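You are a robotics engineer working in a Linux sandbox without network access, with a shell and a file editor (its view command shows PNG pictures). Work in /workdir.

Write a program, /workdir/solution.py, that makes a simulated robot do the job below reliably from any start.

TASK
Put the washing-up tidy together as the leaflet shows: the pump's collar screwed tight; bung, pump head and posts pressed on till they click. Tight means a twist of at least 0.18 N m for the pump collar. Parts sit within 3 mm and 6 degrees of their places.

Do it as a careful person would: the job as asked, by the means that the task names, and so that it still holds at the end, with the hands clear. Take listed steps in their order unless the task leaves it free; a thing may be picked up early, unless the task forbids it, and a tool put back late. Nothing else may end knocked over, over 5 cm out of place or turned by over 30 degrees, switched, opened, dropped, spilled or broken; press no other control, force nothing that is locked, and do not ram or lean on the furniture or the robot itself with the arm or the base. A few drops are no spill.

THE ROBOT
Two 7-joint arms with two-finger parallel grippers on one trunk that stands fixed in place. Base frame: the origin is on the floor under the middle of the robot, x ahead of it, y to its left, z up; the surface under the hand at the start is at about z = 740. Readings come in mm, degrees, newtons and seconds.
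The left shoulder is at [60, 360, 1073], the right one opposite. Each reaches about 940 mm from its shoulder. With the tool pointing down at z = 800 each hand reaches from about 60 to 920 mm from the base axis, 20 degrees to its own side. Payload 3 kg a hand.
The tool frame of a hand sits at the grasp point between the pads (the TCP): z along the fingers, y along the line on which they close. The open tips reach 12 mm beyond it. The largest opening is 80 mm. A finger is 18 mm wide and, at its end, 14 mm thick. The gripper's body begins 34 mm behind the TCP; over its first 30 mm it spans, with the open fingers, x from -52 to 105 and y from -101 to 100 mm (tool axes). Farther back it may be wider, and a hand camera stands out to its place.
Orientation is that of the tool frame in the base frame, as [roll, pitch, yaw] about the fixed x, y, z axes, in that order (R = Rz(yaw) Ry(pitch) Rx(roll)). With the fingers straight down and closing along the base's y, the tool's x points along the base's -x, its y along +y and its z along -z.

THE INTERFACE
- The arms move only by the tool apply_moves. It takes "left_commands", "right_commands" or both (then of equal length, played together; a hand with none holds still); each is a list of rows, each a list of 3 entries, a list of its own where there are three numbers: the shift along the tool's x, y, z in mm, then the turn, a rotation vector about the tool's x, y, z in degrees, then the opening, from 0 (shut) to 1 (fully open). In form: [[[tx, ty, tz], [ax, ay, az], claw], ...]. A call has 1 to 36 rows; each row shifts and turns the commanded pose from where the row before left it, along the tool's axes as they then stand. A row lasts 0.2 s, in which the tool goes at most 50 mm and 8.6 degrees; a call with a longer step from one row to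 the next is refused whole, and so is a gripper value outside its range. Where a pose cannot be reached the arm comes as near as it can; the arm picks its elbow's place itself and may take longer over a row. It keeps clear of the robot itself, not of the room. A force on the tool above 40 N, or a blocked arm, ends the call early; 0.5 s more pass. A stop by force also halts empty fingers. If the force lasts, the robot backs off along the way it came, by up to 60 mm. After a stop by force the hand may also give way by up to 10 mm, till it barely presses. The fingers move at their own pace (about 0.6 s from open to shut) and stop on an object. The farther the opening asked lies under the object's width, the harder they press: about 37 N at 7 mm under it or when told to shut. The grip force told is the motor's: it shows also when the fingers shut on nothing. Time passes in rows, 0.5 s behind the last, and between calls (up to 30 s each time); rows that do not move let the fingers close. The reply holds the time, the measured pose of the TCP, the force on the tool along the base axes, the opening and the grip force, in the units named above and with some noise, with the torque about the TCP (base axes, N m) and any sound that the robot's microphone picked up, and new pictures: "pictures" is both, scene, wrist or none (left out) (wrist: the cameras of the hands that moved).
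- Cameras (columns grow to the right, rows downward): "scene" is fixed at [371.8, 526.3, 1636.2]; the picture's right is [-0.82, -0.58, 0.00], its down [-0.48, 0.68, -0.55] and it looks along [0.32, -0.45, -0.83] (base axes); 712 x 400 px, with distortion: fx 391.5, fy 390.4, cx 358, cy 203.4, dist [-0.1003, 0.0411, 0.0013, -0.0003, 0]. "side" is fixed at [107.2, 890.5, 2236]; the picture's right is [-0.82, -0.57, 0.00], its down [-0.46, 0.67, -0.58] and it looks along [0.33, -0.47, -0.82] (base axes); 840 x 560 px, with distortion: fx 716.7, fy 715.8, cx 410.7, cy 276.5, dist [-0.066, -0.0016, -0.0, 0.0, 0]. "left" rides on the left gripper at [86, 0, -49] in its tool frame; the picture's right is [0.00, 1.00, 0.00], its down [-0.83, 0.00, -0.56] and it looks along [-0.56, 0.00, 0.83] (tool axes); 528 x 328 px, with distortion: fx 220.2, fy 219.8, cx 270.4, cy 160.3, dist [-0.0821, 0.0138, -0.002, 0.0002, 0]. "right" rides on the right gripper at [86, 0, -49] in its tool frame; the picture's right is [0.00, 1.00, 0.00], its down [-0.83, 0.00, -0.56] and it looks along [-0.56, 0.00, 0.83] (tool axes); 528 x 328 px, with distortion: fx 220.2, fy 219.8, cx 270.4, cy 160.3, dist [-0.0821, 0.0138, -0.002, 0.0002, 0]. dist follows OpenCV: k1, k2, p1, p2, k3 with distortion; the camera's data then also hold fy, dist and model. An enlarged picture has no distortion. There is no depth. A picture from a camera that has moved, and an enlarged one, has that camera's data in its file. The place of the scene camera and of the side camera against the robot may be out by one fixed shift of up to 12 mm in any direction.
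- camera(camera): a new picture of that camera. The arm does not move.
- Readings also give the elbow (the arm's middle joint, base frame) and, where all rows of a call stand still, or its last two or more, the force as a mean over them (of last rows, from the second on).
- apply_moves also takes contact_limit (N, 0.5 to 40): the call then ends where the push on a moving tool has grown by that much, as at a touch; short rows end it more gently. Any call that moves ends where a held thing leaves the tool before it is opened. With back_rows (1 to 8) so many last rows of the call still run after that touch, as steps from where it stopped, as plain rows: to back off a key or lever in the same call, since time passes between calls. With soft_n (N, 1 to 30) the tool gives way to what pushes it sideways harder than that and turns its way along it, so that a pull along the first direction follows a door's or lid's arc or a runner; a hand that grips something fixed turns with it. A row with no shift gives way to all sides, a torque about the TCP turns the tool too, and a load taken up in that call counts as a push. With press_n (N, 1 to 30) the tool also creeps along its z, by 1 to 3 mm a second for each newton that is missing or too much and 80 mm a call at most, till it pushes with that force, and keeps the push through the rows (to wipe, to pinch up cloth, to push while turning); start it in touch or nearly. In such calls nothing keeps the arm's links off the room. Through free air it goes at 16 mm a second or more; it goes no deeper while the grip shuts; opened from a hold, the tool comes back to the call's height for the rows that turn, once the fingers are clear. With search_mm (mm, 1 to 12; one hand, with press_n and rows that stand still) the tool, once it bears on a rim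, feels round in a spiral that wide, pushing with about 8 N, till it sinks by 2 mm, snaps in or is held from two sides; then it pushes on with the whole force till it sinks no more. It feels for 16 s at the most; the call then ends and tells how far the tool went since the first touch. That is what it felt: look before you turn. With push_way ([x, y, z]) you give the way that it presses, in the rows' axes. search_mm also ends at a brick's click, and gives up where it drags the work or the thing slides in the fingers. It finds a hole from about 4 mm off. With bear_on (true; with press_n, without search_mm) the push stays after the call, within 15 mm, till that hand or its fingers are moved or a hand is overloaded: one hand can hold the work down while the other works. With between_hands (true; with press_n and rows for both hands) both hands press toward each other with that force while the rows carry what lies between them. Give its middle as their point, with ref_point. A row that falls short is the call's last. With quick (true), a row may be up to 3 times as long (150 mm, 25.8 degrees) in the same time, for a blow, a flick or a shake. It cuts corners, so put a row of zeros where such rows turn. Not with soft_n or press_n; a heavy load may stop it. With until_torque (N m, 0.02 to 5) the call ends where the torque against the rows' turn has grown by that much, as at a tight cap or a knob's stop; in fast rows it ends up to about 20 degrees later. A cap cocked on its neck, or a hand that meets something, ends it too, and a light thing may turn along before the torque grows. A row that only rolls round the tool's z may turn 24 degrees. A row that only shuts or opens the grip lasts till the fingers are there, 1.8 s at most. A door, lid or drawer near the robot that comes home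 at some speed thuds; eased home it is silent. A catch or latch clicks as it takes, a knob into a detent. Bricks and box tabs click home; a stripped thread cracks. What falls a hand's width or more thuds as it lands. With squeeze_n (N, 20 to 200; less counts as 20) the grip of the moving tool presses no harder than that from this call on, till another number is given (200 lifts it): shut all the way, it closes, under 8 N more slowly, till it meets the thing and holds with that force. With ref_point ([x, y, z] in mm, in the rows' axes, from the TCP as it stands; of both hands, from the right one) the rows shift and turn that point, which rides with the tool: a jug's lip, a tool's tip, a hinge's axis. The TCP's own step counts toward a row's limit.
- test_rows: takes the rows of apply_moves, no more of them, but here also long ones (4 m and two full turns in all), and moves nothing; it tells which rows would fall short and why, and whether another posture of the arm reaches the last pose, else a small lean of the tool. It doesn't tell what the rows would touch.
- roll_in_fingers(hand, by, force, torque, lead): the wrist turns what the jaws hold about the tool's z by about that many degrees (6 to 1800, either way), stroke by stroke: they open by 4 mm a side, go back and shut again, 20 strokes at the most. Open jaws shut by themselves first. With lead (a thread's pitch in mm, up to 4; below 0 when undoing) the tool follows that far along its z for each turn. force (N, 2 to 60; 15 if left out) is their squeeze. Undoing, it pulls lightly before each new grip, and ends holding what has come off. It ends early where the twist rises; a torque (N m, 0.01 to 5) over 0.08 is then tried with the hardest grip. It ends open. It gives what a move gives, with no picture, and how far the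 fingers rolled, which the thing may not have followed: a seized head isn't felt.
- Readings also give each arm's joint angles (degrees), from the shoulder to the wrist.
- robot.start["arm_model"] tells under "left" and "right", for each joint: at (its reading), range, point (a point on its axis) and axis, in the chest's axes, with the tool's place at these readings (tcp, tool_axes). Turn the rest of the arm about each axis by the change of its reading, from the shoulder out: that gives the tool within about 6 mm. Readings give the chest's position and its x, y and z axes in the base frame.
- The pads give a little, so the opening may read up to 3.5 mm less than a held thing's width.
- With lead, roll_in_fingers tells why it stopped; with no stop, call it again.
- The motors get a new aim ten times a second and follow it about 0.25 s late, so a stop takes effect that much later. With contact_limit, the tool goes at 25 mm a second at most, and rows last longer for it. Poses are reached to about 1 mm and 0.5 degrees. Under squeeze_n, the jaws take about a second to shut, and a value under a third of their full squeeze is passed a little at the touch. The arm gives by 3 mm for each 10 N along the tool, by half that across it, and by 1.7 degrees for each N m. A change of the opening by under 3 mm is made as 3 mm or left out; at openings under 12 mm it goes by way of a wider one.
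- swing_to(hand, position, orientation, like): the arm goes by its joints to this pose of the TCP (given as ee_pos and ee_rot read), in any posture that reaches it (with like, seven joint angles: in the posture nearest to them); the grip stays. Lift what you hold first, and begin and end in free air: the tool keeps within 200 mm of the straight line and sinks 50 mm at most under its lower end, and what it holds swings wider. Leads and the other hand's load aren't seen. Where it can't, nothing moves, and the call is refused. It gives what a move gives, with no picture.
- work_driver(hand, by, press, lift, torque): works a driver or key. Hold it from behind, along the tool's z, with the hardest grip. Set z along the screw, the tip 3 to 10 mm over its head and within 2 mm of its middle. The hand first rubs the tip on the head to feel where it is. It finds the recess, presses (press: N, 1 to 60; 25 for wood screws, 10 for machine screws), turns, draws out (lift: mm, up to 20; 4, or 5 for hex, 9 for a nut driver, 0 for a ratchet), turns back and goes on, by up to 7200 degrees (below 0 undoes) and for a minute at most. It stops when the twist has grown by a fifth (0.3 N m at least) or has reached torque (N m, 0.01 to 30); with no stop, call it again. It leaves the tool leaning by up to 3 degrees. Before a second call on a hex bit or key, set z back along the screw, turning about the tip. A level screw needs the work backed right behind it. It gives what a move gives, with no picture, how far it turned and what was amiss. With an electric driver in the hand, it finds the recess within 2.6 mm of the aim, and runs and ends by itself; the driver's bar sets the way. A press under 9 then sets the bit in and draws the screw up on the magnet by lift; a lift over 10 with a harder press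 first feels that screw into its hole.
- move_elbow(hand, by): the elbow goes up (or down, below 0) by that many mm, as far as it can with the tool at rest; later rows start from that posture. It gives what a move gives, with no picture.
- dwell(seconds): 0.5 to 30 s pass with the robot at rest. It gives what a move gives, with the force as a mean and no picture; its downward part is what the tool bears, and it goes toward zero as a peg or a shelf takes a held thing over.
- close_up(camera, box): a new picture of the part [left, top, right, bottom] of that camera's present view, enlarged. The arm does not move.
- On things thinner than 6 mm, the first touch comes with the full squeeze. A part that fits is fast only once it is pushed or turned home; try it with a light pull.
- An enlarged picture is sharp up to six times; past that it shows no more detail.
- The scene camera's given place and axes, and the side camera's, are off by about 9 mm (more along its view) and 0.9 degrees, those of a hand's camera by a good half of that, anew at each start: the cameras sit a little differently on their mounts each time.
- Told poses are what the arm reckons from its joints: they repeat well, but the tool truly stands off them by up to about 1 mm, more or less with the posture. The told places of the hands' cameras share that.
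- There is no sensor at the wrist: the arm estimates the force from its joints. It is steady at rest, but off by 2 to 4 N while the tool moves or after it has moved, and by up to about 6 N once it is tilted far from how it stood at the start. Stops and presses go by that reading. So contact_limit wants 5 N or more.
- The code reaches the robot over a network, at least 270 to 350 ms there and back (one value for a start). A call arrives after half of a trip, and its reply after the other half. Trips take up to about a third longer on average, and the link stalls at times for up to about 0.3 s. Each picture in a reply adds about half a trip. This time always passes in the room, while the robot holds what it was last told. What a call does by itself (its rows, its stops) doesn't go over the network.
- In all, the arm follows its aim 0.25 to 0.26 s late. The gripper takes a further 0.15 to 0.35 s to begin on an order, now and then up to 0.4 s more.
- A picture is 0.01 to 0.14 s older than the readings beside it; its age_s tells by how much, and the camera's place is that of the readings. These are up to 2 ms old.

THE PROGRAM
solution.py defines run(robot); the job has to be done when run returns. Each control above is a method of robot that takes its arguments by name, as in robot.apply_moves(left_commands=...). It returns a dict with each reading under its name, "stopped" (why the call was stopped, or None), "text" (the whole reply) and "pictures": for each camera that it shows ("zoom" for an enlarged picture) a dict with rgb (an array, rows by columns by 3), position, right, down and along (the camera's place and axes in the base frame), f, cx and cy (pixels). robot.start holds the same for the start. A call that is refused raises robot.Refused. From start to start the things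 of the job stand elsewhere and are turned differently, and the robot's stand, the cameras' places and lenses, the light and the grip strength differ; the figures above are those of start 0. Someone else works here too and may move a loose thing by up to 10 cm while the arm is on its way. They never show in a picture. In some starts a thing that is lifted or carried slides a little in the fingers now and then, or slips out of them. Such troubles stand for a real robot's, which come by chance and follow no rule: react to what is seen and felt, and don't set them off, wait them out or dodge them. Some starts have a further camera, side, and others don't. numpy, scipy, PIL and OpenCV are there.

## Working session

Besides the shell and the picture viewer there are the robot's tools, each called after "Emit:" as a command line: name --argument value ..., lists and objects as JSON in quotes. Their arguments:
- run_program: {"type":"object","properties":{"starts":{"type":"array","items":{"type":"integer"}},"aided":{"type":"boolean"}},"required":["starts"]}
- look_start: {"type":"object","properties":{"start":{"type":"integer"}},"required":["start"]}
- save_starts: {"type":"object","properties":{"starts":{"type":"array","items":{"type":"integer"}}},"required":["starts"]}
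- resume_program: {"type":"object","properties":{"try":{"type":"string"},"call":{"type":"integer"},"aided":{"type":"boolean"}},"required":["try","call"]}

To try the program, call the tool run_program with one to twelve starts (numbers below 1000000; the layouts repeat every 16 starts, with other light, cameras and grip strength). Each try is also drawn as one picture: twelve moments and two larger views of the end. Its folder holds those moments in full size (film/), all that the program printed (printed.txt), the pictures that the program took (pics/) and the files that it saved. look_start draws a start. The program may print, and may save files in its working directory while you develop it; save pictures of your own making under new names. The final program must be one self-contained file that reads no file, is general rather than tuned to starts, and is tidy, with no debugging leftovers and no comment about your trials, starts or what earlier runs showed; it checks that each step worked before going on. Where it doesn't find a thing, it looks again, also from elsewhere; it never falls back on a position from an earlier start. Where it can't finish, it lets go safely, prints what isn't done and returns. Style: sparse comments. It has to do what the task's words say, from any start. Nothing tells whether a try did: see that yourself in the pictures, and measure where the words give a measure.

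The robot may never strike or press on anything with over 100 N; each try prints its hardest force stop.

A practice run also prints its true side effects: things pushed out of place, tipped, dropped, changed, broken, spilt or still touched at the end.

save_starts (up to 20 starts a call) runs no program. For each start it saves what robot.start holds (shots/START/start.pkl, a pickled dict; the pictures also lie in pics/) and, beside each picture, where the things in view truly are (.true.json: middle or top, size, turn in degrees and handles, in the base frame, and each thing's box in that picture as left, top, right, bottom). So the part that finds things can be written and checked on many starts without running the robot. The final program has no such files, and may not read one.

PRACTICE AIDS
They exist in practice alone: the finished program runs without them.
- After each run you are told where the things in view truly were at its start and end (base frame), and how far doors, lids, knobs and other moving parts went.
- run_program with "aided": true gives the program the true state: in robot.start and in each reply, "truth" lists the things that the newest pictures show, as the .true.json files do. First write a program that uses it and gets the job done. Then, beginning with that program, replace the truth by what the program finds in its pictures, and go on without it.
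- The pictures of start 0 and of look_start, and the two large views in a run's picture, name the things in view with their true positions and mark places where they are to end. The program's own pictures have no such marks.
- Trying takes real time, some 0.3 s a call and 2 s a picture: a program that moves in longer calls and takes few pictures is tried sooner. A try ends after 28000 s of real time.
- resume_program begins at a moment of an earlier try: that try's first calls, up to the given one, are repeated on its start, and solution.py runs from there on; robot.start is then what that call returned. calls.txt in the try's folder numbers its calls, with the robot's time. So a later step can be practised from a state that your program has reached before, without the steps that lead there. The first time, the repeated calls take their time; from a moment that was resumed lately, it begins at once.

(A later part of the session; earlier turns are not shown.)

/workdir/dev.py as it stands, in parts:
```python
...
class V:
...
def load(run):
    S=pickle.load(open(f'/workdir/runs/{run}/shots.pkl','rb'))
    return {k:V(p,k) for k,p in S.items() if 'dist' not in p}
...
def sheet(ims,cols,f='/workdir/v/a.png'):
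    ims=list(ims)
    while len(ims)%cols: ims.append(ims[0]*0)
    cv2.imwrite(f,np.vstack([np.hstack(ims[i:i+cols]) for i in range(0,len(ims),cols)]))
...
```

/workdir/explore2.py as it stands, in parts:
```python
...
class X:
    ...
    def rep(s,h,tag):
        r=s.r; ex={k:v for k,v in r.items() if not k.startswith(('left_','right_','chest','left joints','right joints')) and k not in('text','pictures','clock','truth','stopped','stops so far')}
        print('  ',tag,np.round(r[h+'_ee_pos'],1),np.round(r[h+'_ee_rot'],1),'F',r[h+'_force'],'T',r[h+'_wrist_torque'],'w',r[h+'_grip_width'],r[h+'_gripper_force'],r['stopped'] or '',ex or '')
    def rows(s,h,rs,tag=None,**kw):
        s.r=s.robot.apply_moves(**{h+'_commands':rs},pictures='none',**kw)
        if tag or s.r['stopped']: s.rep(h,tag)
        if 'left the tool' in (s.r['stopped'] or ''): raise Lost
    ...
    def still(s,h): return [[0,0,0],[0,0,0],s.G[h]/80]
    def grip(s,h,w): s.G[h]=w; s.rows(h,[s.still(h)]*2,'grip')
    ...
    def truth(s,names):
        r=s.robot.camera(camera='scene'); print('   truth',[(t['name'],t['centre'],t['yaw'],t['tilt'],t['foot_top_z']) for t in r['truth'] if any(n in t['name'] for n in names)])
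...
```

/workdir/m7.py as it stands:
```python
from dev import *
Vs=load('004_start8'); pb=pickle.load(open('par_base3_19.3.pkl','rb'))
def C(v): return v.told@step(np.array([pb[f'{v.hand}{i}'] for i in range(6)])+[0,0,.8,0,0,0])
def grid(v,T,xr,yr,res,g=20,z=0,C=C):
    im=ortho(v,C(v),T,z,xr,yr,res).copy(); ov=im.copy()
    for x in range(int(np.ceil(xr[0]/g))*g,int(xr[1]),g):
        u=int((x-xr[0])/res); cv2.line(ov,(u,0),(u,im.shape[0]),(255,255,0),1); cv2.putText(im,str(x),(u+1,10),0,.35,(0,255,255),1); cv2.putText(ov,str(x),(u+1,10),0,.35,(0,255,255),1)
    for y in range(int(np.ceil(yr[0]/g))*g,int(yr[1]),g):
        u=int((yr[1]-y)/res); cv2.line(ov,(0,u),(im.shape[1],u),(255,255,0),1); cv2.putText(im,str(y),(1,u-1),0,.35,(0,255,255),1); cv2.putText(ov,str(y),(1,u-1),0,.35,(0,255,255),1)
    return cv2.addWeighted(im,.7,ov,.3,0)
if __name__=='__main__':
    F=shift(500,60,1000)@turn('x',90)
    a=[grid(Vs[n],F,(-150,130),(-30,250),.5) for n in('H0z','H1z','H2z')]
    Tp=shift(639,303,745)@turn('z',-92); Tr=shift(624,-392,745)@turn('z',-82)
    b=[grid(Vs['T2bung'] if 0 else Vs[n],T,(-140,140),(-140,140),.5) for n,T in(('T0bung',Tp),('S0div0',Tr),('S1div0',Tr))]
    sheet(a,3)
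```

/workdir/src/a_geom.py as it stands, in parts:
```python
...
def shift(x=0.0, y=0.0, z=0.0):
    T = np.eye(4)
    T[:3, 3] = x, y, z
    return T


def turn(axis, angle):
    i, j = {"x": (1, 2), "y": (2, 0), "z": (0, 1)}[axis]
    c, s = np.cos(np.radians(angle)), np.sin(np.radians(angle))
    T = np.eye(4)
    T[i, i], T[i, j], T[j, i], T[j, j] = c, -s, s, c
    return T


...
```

View /workdir/v/a.png

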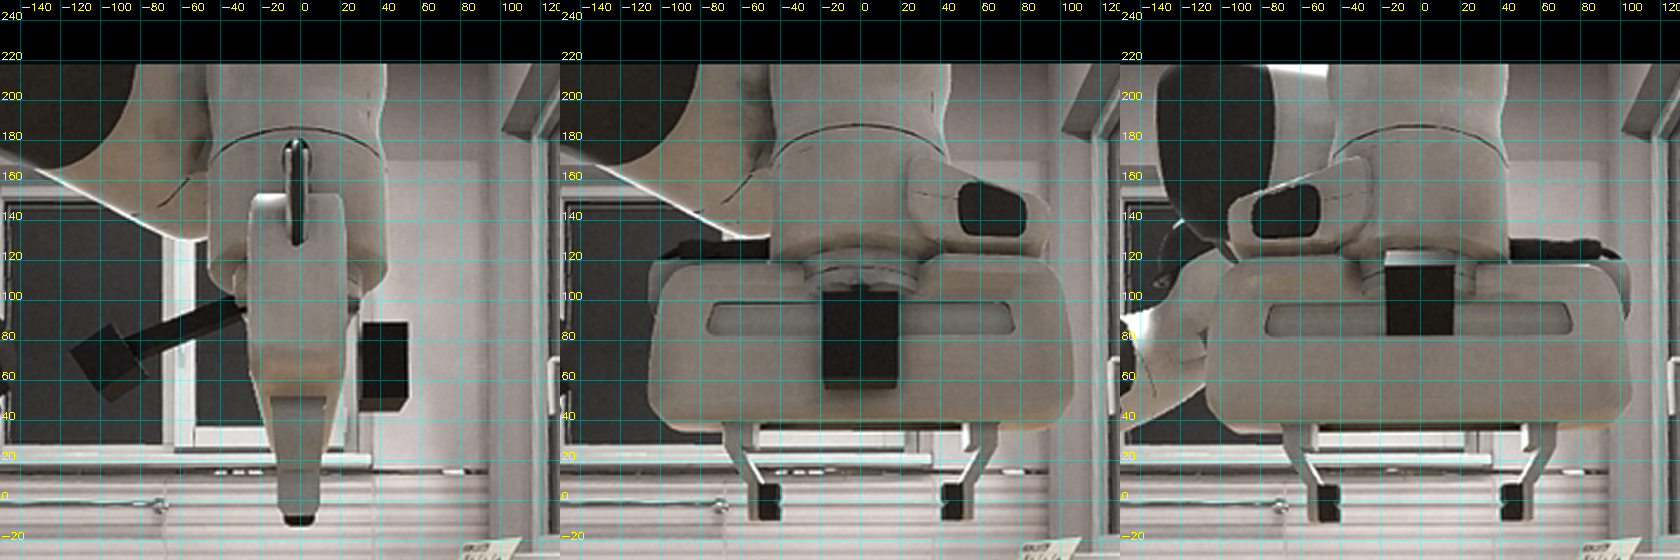

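```bash
cd /workdir; cat > m8.py <<'E'
from m7 import *
S=pickle.load(open('runs/004_start8/shots.pkl','rb'))
def und(n,h):
    p=dict(S[n]); K=np.array([[p['f'],0,p['cx']-.5],[0,p['fy'],p['cy']-.5],[0,0,1]]); K2=K.copy(); K2[1,1]=p['f']
    p['rgb']=cv2.undistort(p['rgb'],K,p['dist'],None,K2); p['hand']=h; return V(p,n)
Tp=shift(639,303,745)@turn('z',-92); Tr=shift(624,-392,745)@turn('z',-82)
if __name__=='__main__':
    b=[grid(und(n,h),T,(-140,140),(-140,140),.5) for n,h,T in(('T0','left',Tp),('T1','left',Tp),('T2','left',Tp),('S0','right',Tr),('S1','right',Tr))]
    S2=pickle.load(open('runs/010_start35/shots.pkl','rb'))
    b.append(grid(V(S2['right2']),shift(758,-397,745)@turn('z',-96),(-140,140),(-140,140),.5,C=lambda v:v.told))
    sheet(b,3)
E
python3 m8.py
```

```text
(no output)
```

View /workdir/v/a.png

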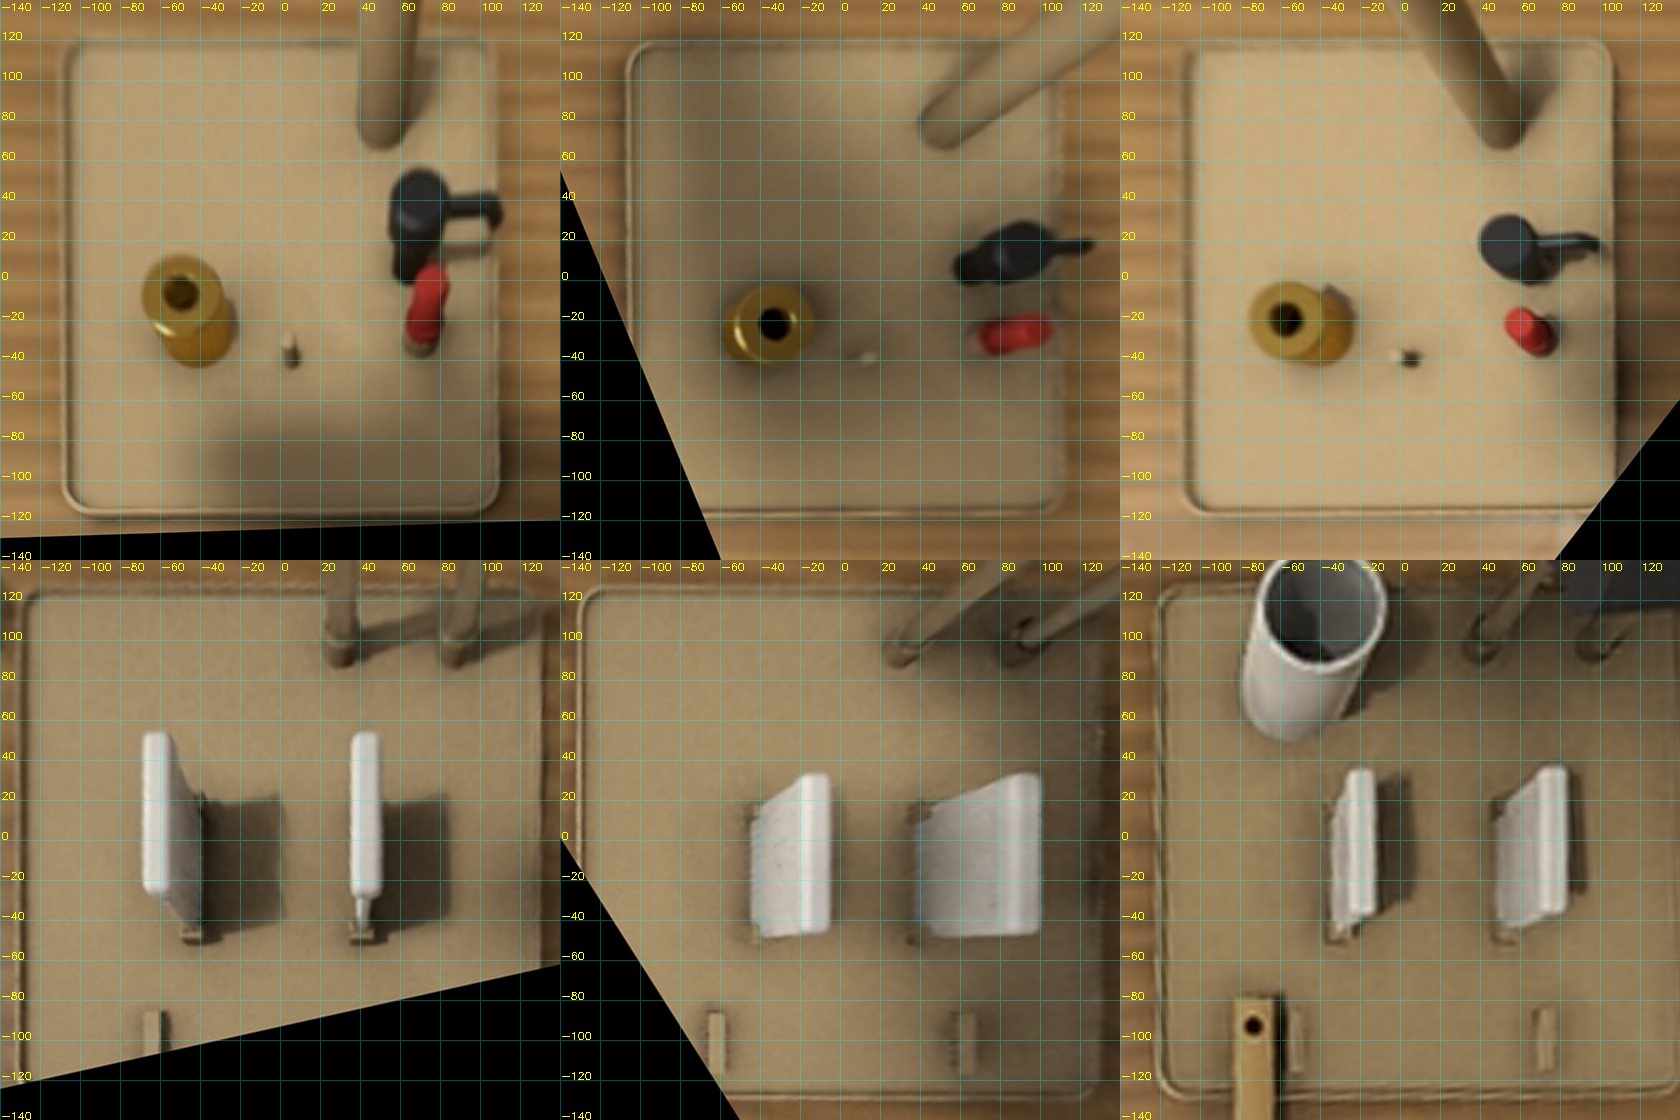

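```bash
cd /workdir; grep -n -m12 -E "press_n|until" runs/008_start24/calls.txt | cut -c1-160; cat > e4.py <<'E'
def run(robot):
    x=X(robot); L='left'; x.G[L]=0
    x.rep(L,'start'); x.truth(['collar'])
    for i in range(6):
        x.r=robot.roll_in_fingers(hand=L,by=360,force=15,torque=.3,lead=3); x.rep(L,'roll'); print(x.r['text'][-420:].split('\n')[-1]); x.truth(['collar','base'])
        if i==0: print({k:v for k,v in x.r.items() if not k.startswith(('left_','right_','text','truth'))})
E
cat src/a_geom.py explore2.py e4.py > solution.py
```

```text
(no output)
```

```bash
cd /workdir; head -3 runs/008_start24/calls.txt; sed -n '62,90p' runs/008_start24/calls.txt | cut -c1-140
```

```text
1 0.2 s camera
2 2.5 s apply_moves
3 5.3 s apply_moves
62 135.4 s close_up
63 138.2 s apply_moves
64 138.4 s close_up
65 141.2 s apply_moves
66 145.3 s apply_moves
67 149.3 s apply_moves
68 152.5 s apply_moves
69 154.7 s apply_moves
70 156.6 s apply_moves
71 157.6 s apply_moves
72 158.6 s apply_moves
73 161.8 s apply_moves
74 163.8 s apply_moves
75 164.1 s camera
76 167.4 s apply_moves
77 172.6 s apply_moves
78 176.6 s apply_moves
79 181.7 s apply_moves
80 185.7 s apply_moves
81 190.7 s apply_moves
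82 192.3 s apply_moves
83 194.1 s dwell
84 195.5 s apply_moves
85 198.1 s apply_moves
86 198.3 s camera
87 203.1 s apply_moves
88 206.1 s apply_moves
89 208.2 s apply_moves
90 209.2 s apply_moves
```

Emit:
resume_program --try "008_start24" --call 75 --aided true

```text
start 24: the program ran to its end; ended at 294 s after 13 calls; force stops 0; side effects: none; picture: runs/011_start24/film.png
truly, at the start (base frame, mm): tidy base middle [596.0, -48.0, 758.0], turned -3.0 degrees; square soap flask middle [854.0, 213.0, 788.0], turned 6.0 degrees; pump tube middle [713.0, 250.0, 809.0], turned -92.0 degrees; sponge divider middle [603.0, -354.0, 777.0], turned -82.0 degrees; sponge divider middle [614.0, -433.0, 777.0], turned -82.0 degrees; brush holder middle [697.0, -180.0, 779.0], turned -118.0 degrees; bamboo bar middle [466.0, -253.0, 746.0], turned 18.0 degrees; pump collar middle [616.0, 344.0, 754.0], turned 6.0 degrees; pump head middle [644.0, 227.0, 759.0], turned 4.0 degrees; drain bung middle [608.0, 235.0, 759.0], turned -92.0 degrees; rail post middle [722.0, -409.0, 827.0], turned -82.0 degrees; rail post middle [729.0, -463.0, 827.0], turned -82.0 degrees; pump insert middle [639.0, 303.0, 785.0], turned -92.0 degrees; rail insert middle [624.0, -392.0, 749.0], turned -82.0 degrees
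truly, at the end (base frame, mm): tidy base middle [596.0, -48.0, 758.0], turned -3.0 degrees; square soap flask middle [507.0, -55.0, 801.0], turned -2.0 degrees; pump tube middle [508.0, -55.0, 827.0], turned -90.0 degrees; sponge divider middle [603.0, -354.0, 777.0], turned -82.0 degrees; sponge divider middle [614.0, -433.0, 777.0], turned -82.0 degrees; brush holder middle [697.0, -180.0, 779.0], turned -118.0 degrees; bamboo bar middle [466.0, -253.0, 746.0], turned 18.0 degrees; pump collar middle [507.0, -55.0, 847.0], turned 59.0 degrees; pump head middle [644.0, 227.0, 759.0], turned 4.0 degrees; drain bung middle [608.0, 235.0, 759.0], turned -92.0 degrees; rail post middle [722.0, -409.0, 827.0], turned -82.0 degrees; rail post middle [729.0, -463.0, 827.0], turned -82.0 degrees; rail insert middle [624.0, -392.0, 749.0], turned -82.0 degrees; pump insert middle [639.0, 303.0, 785.0], turned -92.0 degrees; tidy leaflet middle [915.0, -225.0, 873.0], turned -90.0 degrees
lse, False, False, False, False, False, False], 'tcp': [502.1, -250.5, -16.4], 'tool_axes': [[-1.0, -0.0005, 0.0002], [-0.0005, 1.0, 0.0], [-0.0002, 0.0, -1.0]]}}}
   truth [('pump collar', [506.0, -55.0, 856.0], 68.0, 1, [847.0, 865.0])]
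   roll [506.  -55.6 858.5] [-1.795e+02  1.000e-01  6.000e+01] F [0.5, -0.2, -1.1] T [0.05, 0.11, 0.07] w 54.0 0.1  {'fingers rolled': 360.0, 'strokes': 3}
strokes: 3
   truth [('tidy base', [596.0, -48.0, 758.0], -3.0, 0, [740.0, 777.0]), ('pump collar', [507.0, -56.0, 853.0], 69.0, 0, [844.0, 862.0])]
{'stopped': None, 'clock': 184.9, 'chest position': [-0.1, 0.2, 1073.2], 'chest axes': [[1.0, 0.0, 0.0], [0.0, 1.0, 0.0], [0.0, 0.0, 1.0]], 'fingers rolled': 360.0, 'strokes': 3, 'pictures': {}}
   roll [507.4 -55.5 856.1] [-179.1    0.3   59.5] F [0.5, -0.3, 0.0] T [0.1, 0.07, 0.19] w 53.7 0.1  {'fingers rolled': 360.0, 'strokes': 4}
strokes: 4
   truth [('tidy base', [596.0, -48.0, 758.0], -3.0, 0, [740.0, 777.0]), ('pump collar', [507.0, -55.0, 850.0], 74.0, 0, [841.0, 859.0])]
   roll [507.7 -55.6 854.6] [-178.9    0.5   59.4] F [0.6, -1.0, -0.7] T [0.1, -0.08, 0.18] w 53.7 0.0  {'fingers rolled': 360.0, 'strokes': 4}
strokes: 4
   truth [('tidy base', [596.0, -48.0, 758.0], -3.0, 0, [740.0, 777.0]), ('pump collar', [508.0, -55.0, 847.0], 74.0, 0, [838.0, 856.0])]
   roll [507.5 -55.1 854.5] [-179.7    0.7   35.6] F [0.0, -1.3, -1.1] T [0.14, 0.02, 0.11] w 53.4 0.1 the twist at the wrist rose to the torque asked for {'fingers rolled': 12.0, 'strokes': 2}
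stopped: the twist at the wrist rose to the torque asked for
   truth [('tidy base', [596.0, -48.0, 758.0], -3.0, 0, [740.0, 777.0]), ('pump collar', [508.0, -55.0, 847.0], 59.0, 0, [838.0, 856.0])]
   roll [507.7 -55.1 854.7] [-180.     0.8    9.7] F [0.0, 0.4, -0.6] T [-0.02, -0.05, 0.16] w 54.0 0.0 the twist at the wrist rose to the torque asked for {'fingers rolled': 11.0, 'strokes': 2}
stopped: the twist at the wrist rose to the torque asked for
   truth [('tidy base', [596.0, -48.0, 758.0], -3.0, 0, [740.0, 777.0]), ('pump collar', [507.0, -55.0, 847.0], 59.0, 0, [838.0, 856.0])]
   roll [507.1 -55.3 855.2] [179.6   0.6 -21. ] F [0.5, -0.1, 0.4] T [0.14, -0.03, 0.11] w 54.0 0.0 the twist at the wrist rose to the torque asked for {'fingers rolled': 23.0, 'strokes': 2}
stopped: the twist at the wrist rose to the torque asked for
   truth [('tidy base', [596.0, -48.0, 758.0], -3.0, 0, [740.0, 777.0]), ('pump collar', [507.0, -55.0, 847.0], 59.0, 0, [838.0, 856.0])]
```

```bash
cd /workdir; d=$(ls -d runs/* | tail -1); echo $d; sed 's/e+0[0-9]//g' $d/printed.txt | cut -c1-520
```

```text
runs/011_start24
   start [506.2 -55.5 861.6] [-1.799  1.000e-01 -1.198] F [2.7, -0.6, 2.1] T [-0.04, -0.08, 0.17] w 35.1 34.4  {'taken': '', 'arm_model': {'left': {'at': [18.04, 10.65, 4.82, 117.19, -1.1, 52.21, 23.42], 'range': [[-164.0, 164.0], [-99.0, 99.0], [-164.0, 164.0], [6.0, 174.0], [-164.0, 164.0], [-33.0, 179.0], [-209.0, 119.0]], 'point': [[60.0, 360.0, 0.0], [60.0, 360.0, 0.0], [115.5, 341.9, 310.6], [190.2, 310.3, 295.4], [515.6, 170.8, 125.3], [515.6, 170.8, 125.3], [596.3, 135.8, 18.2]], 'axis': [[0.0, 0.0, -1.0], 
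   truth [('pump collar', [506.0, -55.0, 856.0], 68.0, 1, [847.0, 865.0])]
   roll [506.  -55.6 858.5] [-1.795  1.000e-01  6.000] F [0.5, -0.2, -1.1] T [0.05, 0.11, 0.07] w 54.0 0.1  {'fingers rolled': 360.0, 'strokes': 3}
strokes: 3
   truth [('tidy base', [596.0, -48.0, 758.0], -3.0, 0, [740.0, 777.0]), ('pump collar', [507.0, -56.0, 853.0], 69.0, 0, [844.0, 862.0])]
{'stopped': None, 'clock': 184.9, 'chest position': [-0.1, 0.2, 1073.2], 'chest axes': [[1.0, 0.0, 0.0], [0.0, 1.0, 0.0], [0.0, 0.0, 1.0]], 'fingers rolled': 360.0, 'strokes': 3, 'pictures': {}}
   roll [507.4 -55.5 856.1] [-179.1    0.3   59.5] F [0.5, -0.3, 0.0] T [0.1, 0.07, 0.19] w 53.7 0.1  {'fingers rolled': 360.0, 'strokes': 4}
strokes: 4
   truth [('tidy base', [596.0, -48.0, 758.0], -3.0, 0, [740.0, 777.0]), ('pump collar', [507.0, -55.0, 850.0], 74.0, 0, [841.0, 859.0])]
   roll [507.7 -55.6 854.6] [-178.9    0.5   59.4] F [0.6, -1.0, -0.7] T [0.1, -0.08, 0.18] w 53.7 0.0  {'fingers rolled': 360.0, 'strokes': 4}
strokes: 4
   truth [('tidy base', [596.0, -48.0, 758.0], -3.0, 0, [740.0, 777.0]), ('pump collar', [508.0, -55.0, 847.0], 74.0, 0, [838.0, 856.0])]
   roll [507.5 -55.1 854.5] [-179.7    0.7   35.6] F [0.0, -1.3, -1.1] T [0.14, 0.02, 0.11] w 53.4 0.1 the twist at the wrist rose to the torque asked for {'fingers rolled': 12.0, 'strokes': 2}
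stopped: the twist at the wrist rose to the torque asked for
   truth [('tidy base', [596.0, -48.0, 758.0], -3.0, 0, [740.0, 777.0]), ('pump collar', [508.0, -55.0, 847.0], 59.0, 0, [838.0, 856.0])]
   roll [507.7 -55.1 854.7] [-180.     0.8    9.7] F [0.0, 0.4, -0.6] T [-0.02, -0.05, 0.16] w 54.0 0.0 the twist at the wrist rose to the torque asked for {'fingers rolled': 11.0, 'strokes': 2}
stopped: the twist at the wrist rose to the torque asked for
   truth [('tidy base', [596.0, -48.0, 758.0], -3.0, 0, [740.0, 777.0]), ('pump collar', [507.0, -55.0, 847.0], 59.0, 0, [838.0, 856.0])]
   roll [507.1 -55.3 855.2] [179.6   0.6 -21. ] F [0.5, -0.1, 0.4] T [0.14, -0.03, 0.11] w 54.0 0.0 the twist at the wrist rose to the torque asked for {'fingers rolled': 23.0, 'strokes': 2}
stopped: the twist at the wrist rose to the torque asked for
   truth [('tidy base', [596.0, -48.0, 758.0], -3.0, 0, [740.0, 777.0]), ('pump collar', [507.0, -55.0, 847.0], 59.0, 0, [838.0, 856.0])]
```

```bash
cd /workdir; tail -14 runs/011_start24/calls.txt | head -9; sed -i "s/'stopped','stops so far')/'stopped','stops so far','arm_model','taken')/" explore2.py; cat > e4.py <<'E'
def run(robot):
    x=X(robot); L='left'; x.G[L]=0
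    def tr():
        r=robot.camera(camera='scene'); return [(t['name'][-5:],t['yaw']) for t in r['truth'] if any(n in t['name'] for n in('collar','base','flask'))]
    x.grip(L,0)
    for i in range(30):
        x.rows(L,[[[0,0,0],[0,0,2],0],x.still(L),x.still(L)]); r=x.r
        print(i,r['left_ee_rot'][2],r['left_wrist_torque'],r['left_force'],r.get('heard',''),tr() if i%2 else '')
    x.grip(L,56); print(tr())
E
cat src/a_geom.py explore2.py e4.py > solution.py
```

```text
75 164.1 s camera
76 164.5 s camera
77 184.9 s roll_in_fingers
78 185.2 s camera
79 217.6 s roll_in_fingers
80 217.9 s camera
81 249.0 s roll_in_fingers
82 249.3 s camera
83 263.6 s roll_in_fingers
```

Emit:
resume_program --try "011_start24" --call 82 --aided true

```text
start 24: the program ran to its end; ended at 301 s after 48 calls; force stops 0; side effects: none; picture: runs/012_start24/film.png
truly, at the start (base frame, mm): tidy base middle [596.0, -48.0, 758.0], turned -3.0 degrees; square soap flask middle [854.0, 213.0, 788.0], turned 6.0 degrees; pump tube middle [713.0, 250.0, 809.0], turned -92.0 degrees; sponge divider middle [603.0, -354.0, 777.0], turned -82.0 degrees; sponge divider middle [614.0, -433.0, 777.0], turned -82.0 degrees; brush holder middle [697.0, -180.0, 779.0], turned -118.0 degrees; bamboo bar middle [466.0, -253.0, 746.0], turned 18.0 degrees; pump collar middle [616.0, 344.0, 754.0], turned 6.0 degrees; pump head middle [644.0, 227.0, 759.0], turned 4.0 degrees; drain bung middle [608.0, 235.0, 759.0], turned -92.0 degrees; rail post middle [722.0, -409.0, 827.0], turned -82.0 degrees; rail post middle [729.0, -463.0, 827.0], turned -82.0 degrees; pump insert middle [639.0, 303.0, 785.0], turned -92.0 degrees; rail insert middle [624.0, -392.0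, 749.0], turned -82.0 degrees
truly, at the end (base frame, mm): tidy base middle [597.0, -64.0, 758.0], turned -13.0 degrees; square soap flask middle [508.0, -55.0, 801.0], turned -15.0 degrees; pump tube middle [509.0, -55.0, 827.0], turned -104.0 degrees; sponge divider middle [603.0, -354.0, 777.0], turned -82.0 degrees; sponge divider middle [614.0, -433.0, 777.0], turned -82.0 degrees; brush holder middle [697.0, -180.0, 779.0], turned -118.0 degrees; bamboo bar middle [466.0, -253.0, 746.0], turned 18.0 degrees; pump collar middle [508.0, -55.0, 847.0], turned 40.0 degrees; pump head middle [644.0, 227.0, 759.0], turned 4.0 degrees; drain bung middle [608.0, 235.0, 759.0], turned -92.0 degrees; rail post middle [722.0, -409.0, 827.0], turned -82.0 degrees; rail post middle [729.0, -463.0, 827.0], turned -82.0 degrees; rail insert middle [624.0, -392.0, 749.0], turned -82.0 degrees; pump insert middle [639.0, 303.0, 785.0], turned -92.0 degrees; tidy leaflet middle [915.0, -225.0, 873.0], turned -90.0 degrees
   grip [507.7 -55.4 854.5] [-178.9    0.5   59.4] F [0.3, -0.8, -0.8] T [0.09, -0.11, 0.19] w 34.5 35.2  
0 57.4 [0.19, -0.1, 0.07] [0.6, -0.8, -0.5]  
1 55.3 [0.18, 0.26, 0.14] [3.0, -0.8, -1.0]  [(' base', -3.0), ('flask', -4.0), ('ollar', 70.0)]
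2 53.3 [0.16, 0.15, 0.1] [1.6, -0.1, -0.5]  
3 51.3 [0.31, 0.22, 0.14] [2.0, 0.8, 0.4]  [(' base', -3.0), ('flask', -4.0), ('ollar', 66.0)]
4 49.1 [0.29, 0.1, 0.03] [-0.3, 0.9, 0.4]  
5 47.3 [0.38, -0.03, 0.17] [-1.5, 1.2, -0.1]  [(' base', -3.0), ('flask', -5.0), ('ollar', 62.0)]
6 45.3 [0.38, 0.02, 0.27] [-1.4, 1.8, 0.4]  
7 43.5 [0.22, 0.12, 0.22] [-0.4, 2.7, 0.7]  [(' base', -3.0), ('flask', -5.0), ('ollar', 58.0)]
8 41.6 [0.3, 0.16, 0.44] [1.5, -0.4, 0.7]  
9 40.1 [0.17, 0.01, 0.47] [-1.0, 2.0, 1.0]  [(' base', -3.0), ('flask', -5.0), ('ollar', 55.0)]
10 37.9 [0.13, 0.05, 0.57] [-1.4, 1.6, 1.7]  
11 36.0 [0.05, -0.02, 0.61] [1.9, -0.1, -0.1]  [(' base', -4.0), ('flask', -6.0), ('ollar', 52.0)]
12 33.9 [0.14, 0.08, 0.61] [3.2, 1.3, -0.8]  
13 32.0 [0.13, -0.11, 0.54] [1.7, -1.0, -0.6]  [(' base', -7.0), ('flask', -9.0), ('ollar', 49.0)]
14 30.0 [0.12, -0.01, 0.52] [3.9, 0.0, -0.8]  
15 27.8 [-0.03, -0.2, 0.54] [0.2, -0.7, -0.8]  [(' base', -11.0), ('flask', -12.0), ('ollar', 45.0)]
16 26.0 [-0.07, -0.05, 0.51] [1.0, 1.3, -0.9]  
17 24.0 [0.06, -0.17, 0.55] [1.7, 0.2, 0.0]  [(' base', -13.0), ('flask', -14.0), ('ollar', 42.0)]
18 22.1 [0.01, -0.03, 0.68] [1.2, -0.1, 0.6]  
19 20.0 [0.05, -0.05, 0.52] [0.4, -0.4, 0.0]  [(' base', -13.0), ('flask', -15.0), ('ollar', 41.0)]
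20 18.0 [-0.02, 0.15, 0.53] [2.3, -0.7, -0.4]  
21 16.0 [0.05, -0.01, 0.44] [0.3, -0.8, 0.1]  [(' base', -13.0), ('flask', -15.0), ('ollar', 40.0)]
22 13.9 [-0.06, -0.01, 0.42] [0.3, 0.8, -0.2]  
23 12.0 [0.01, -0.03, 0.42] [0.6, 0.7, -0.1]  [(' base', -13.0), ('flask', -15.0), ('ollar', 40.0)]
24 9.9 [-0.12, 0.09, 0.37] [2.1, 1.2, 1.2]  
25 7.6 [0.08, 0.01, 0.28] [0.0, 2.4, 0.4]  [(' base', -13.0), ('flask', -15.0), ('ollar', 40.0)]
26 5.7 [-0.11, -0.04, 0.28] [0.2, 1.8, 0.8]  
27 3.4 [0.01, -0.08, 0.29] [-0.2, 0.9, 0.1]  [(' base', -13.0), ('flask', -15.0), ('ollar', 40.0)]
28 1.6 [0.18, -0.24, 0.21] [-1.9, 2.5, -0.1]  
29 -0.6 [0.04, -0.05, 0.09] [0.5, 0.2, -1.3]  [(' base', -13.0), ('flask', -15.0), ('ollar', 40.0)]
   grip [508.  -55.6 854.3] [-180.     1.5   -0.6] F [0.7, -0.5, -1.2] T [0.06, -0.06, 0.09] w 55.8 0.0  
[(' base', -13.0), ('flask', -15.0), ('ollar', 40.0)]
```

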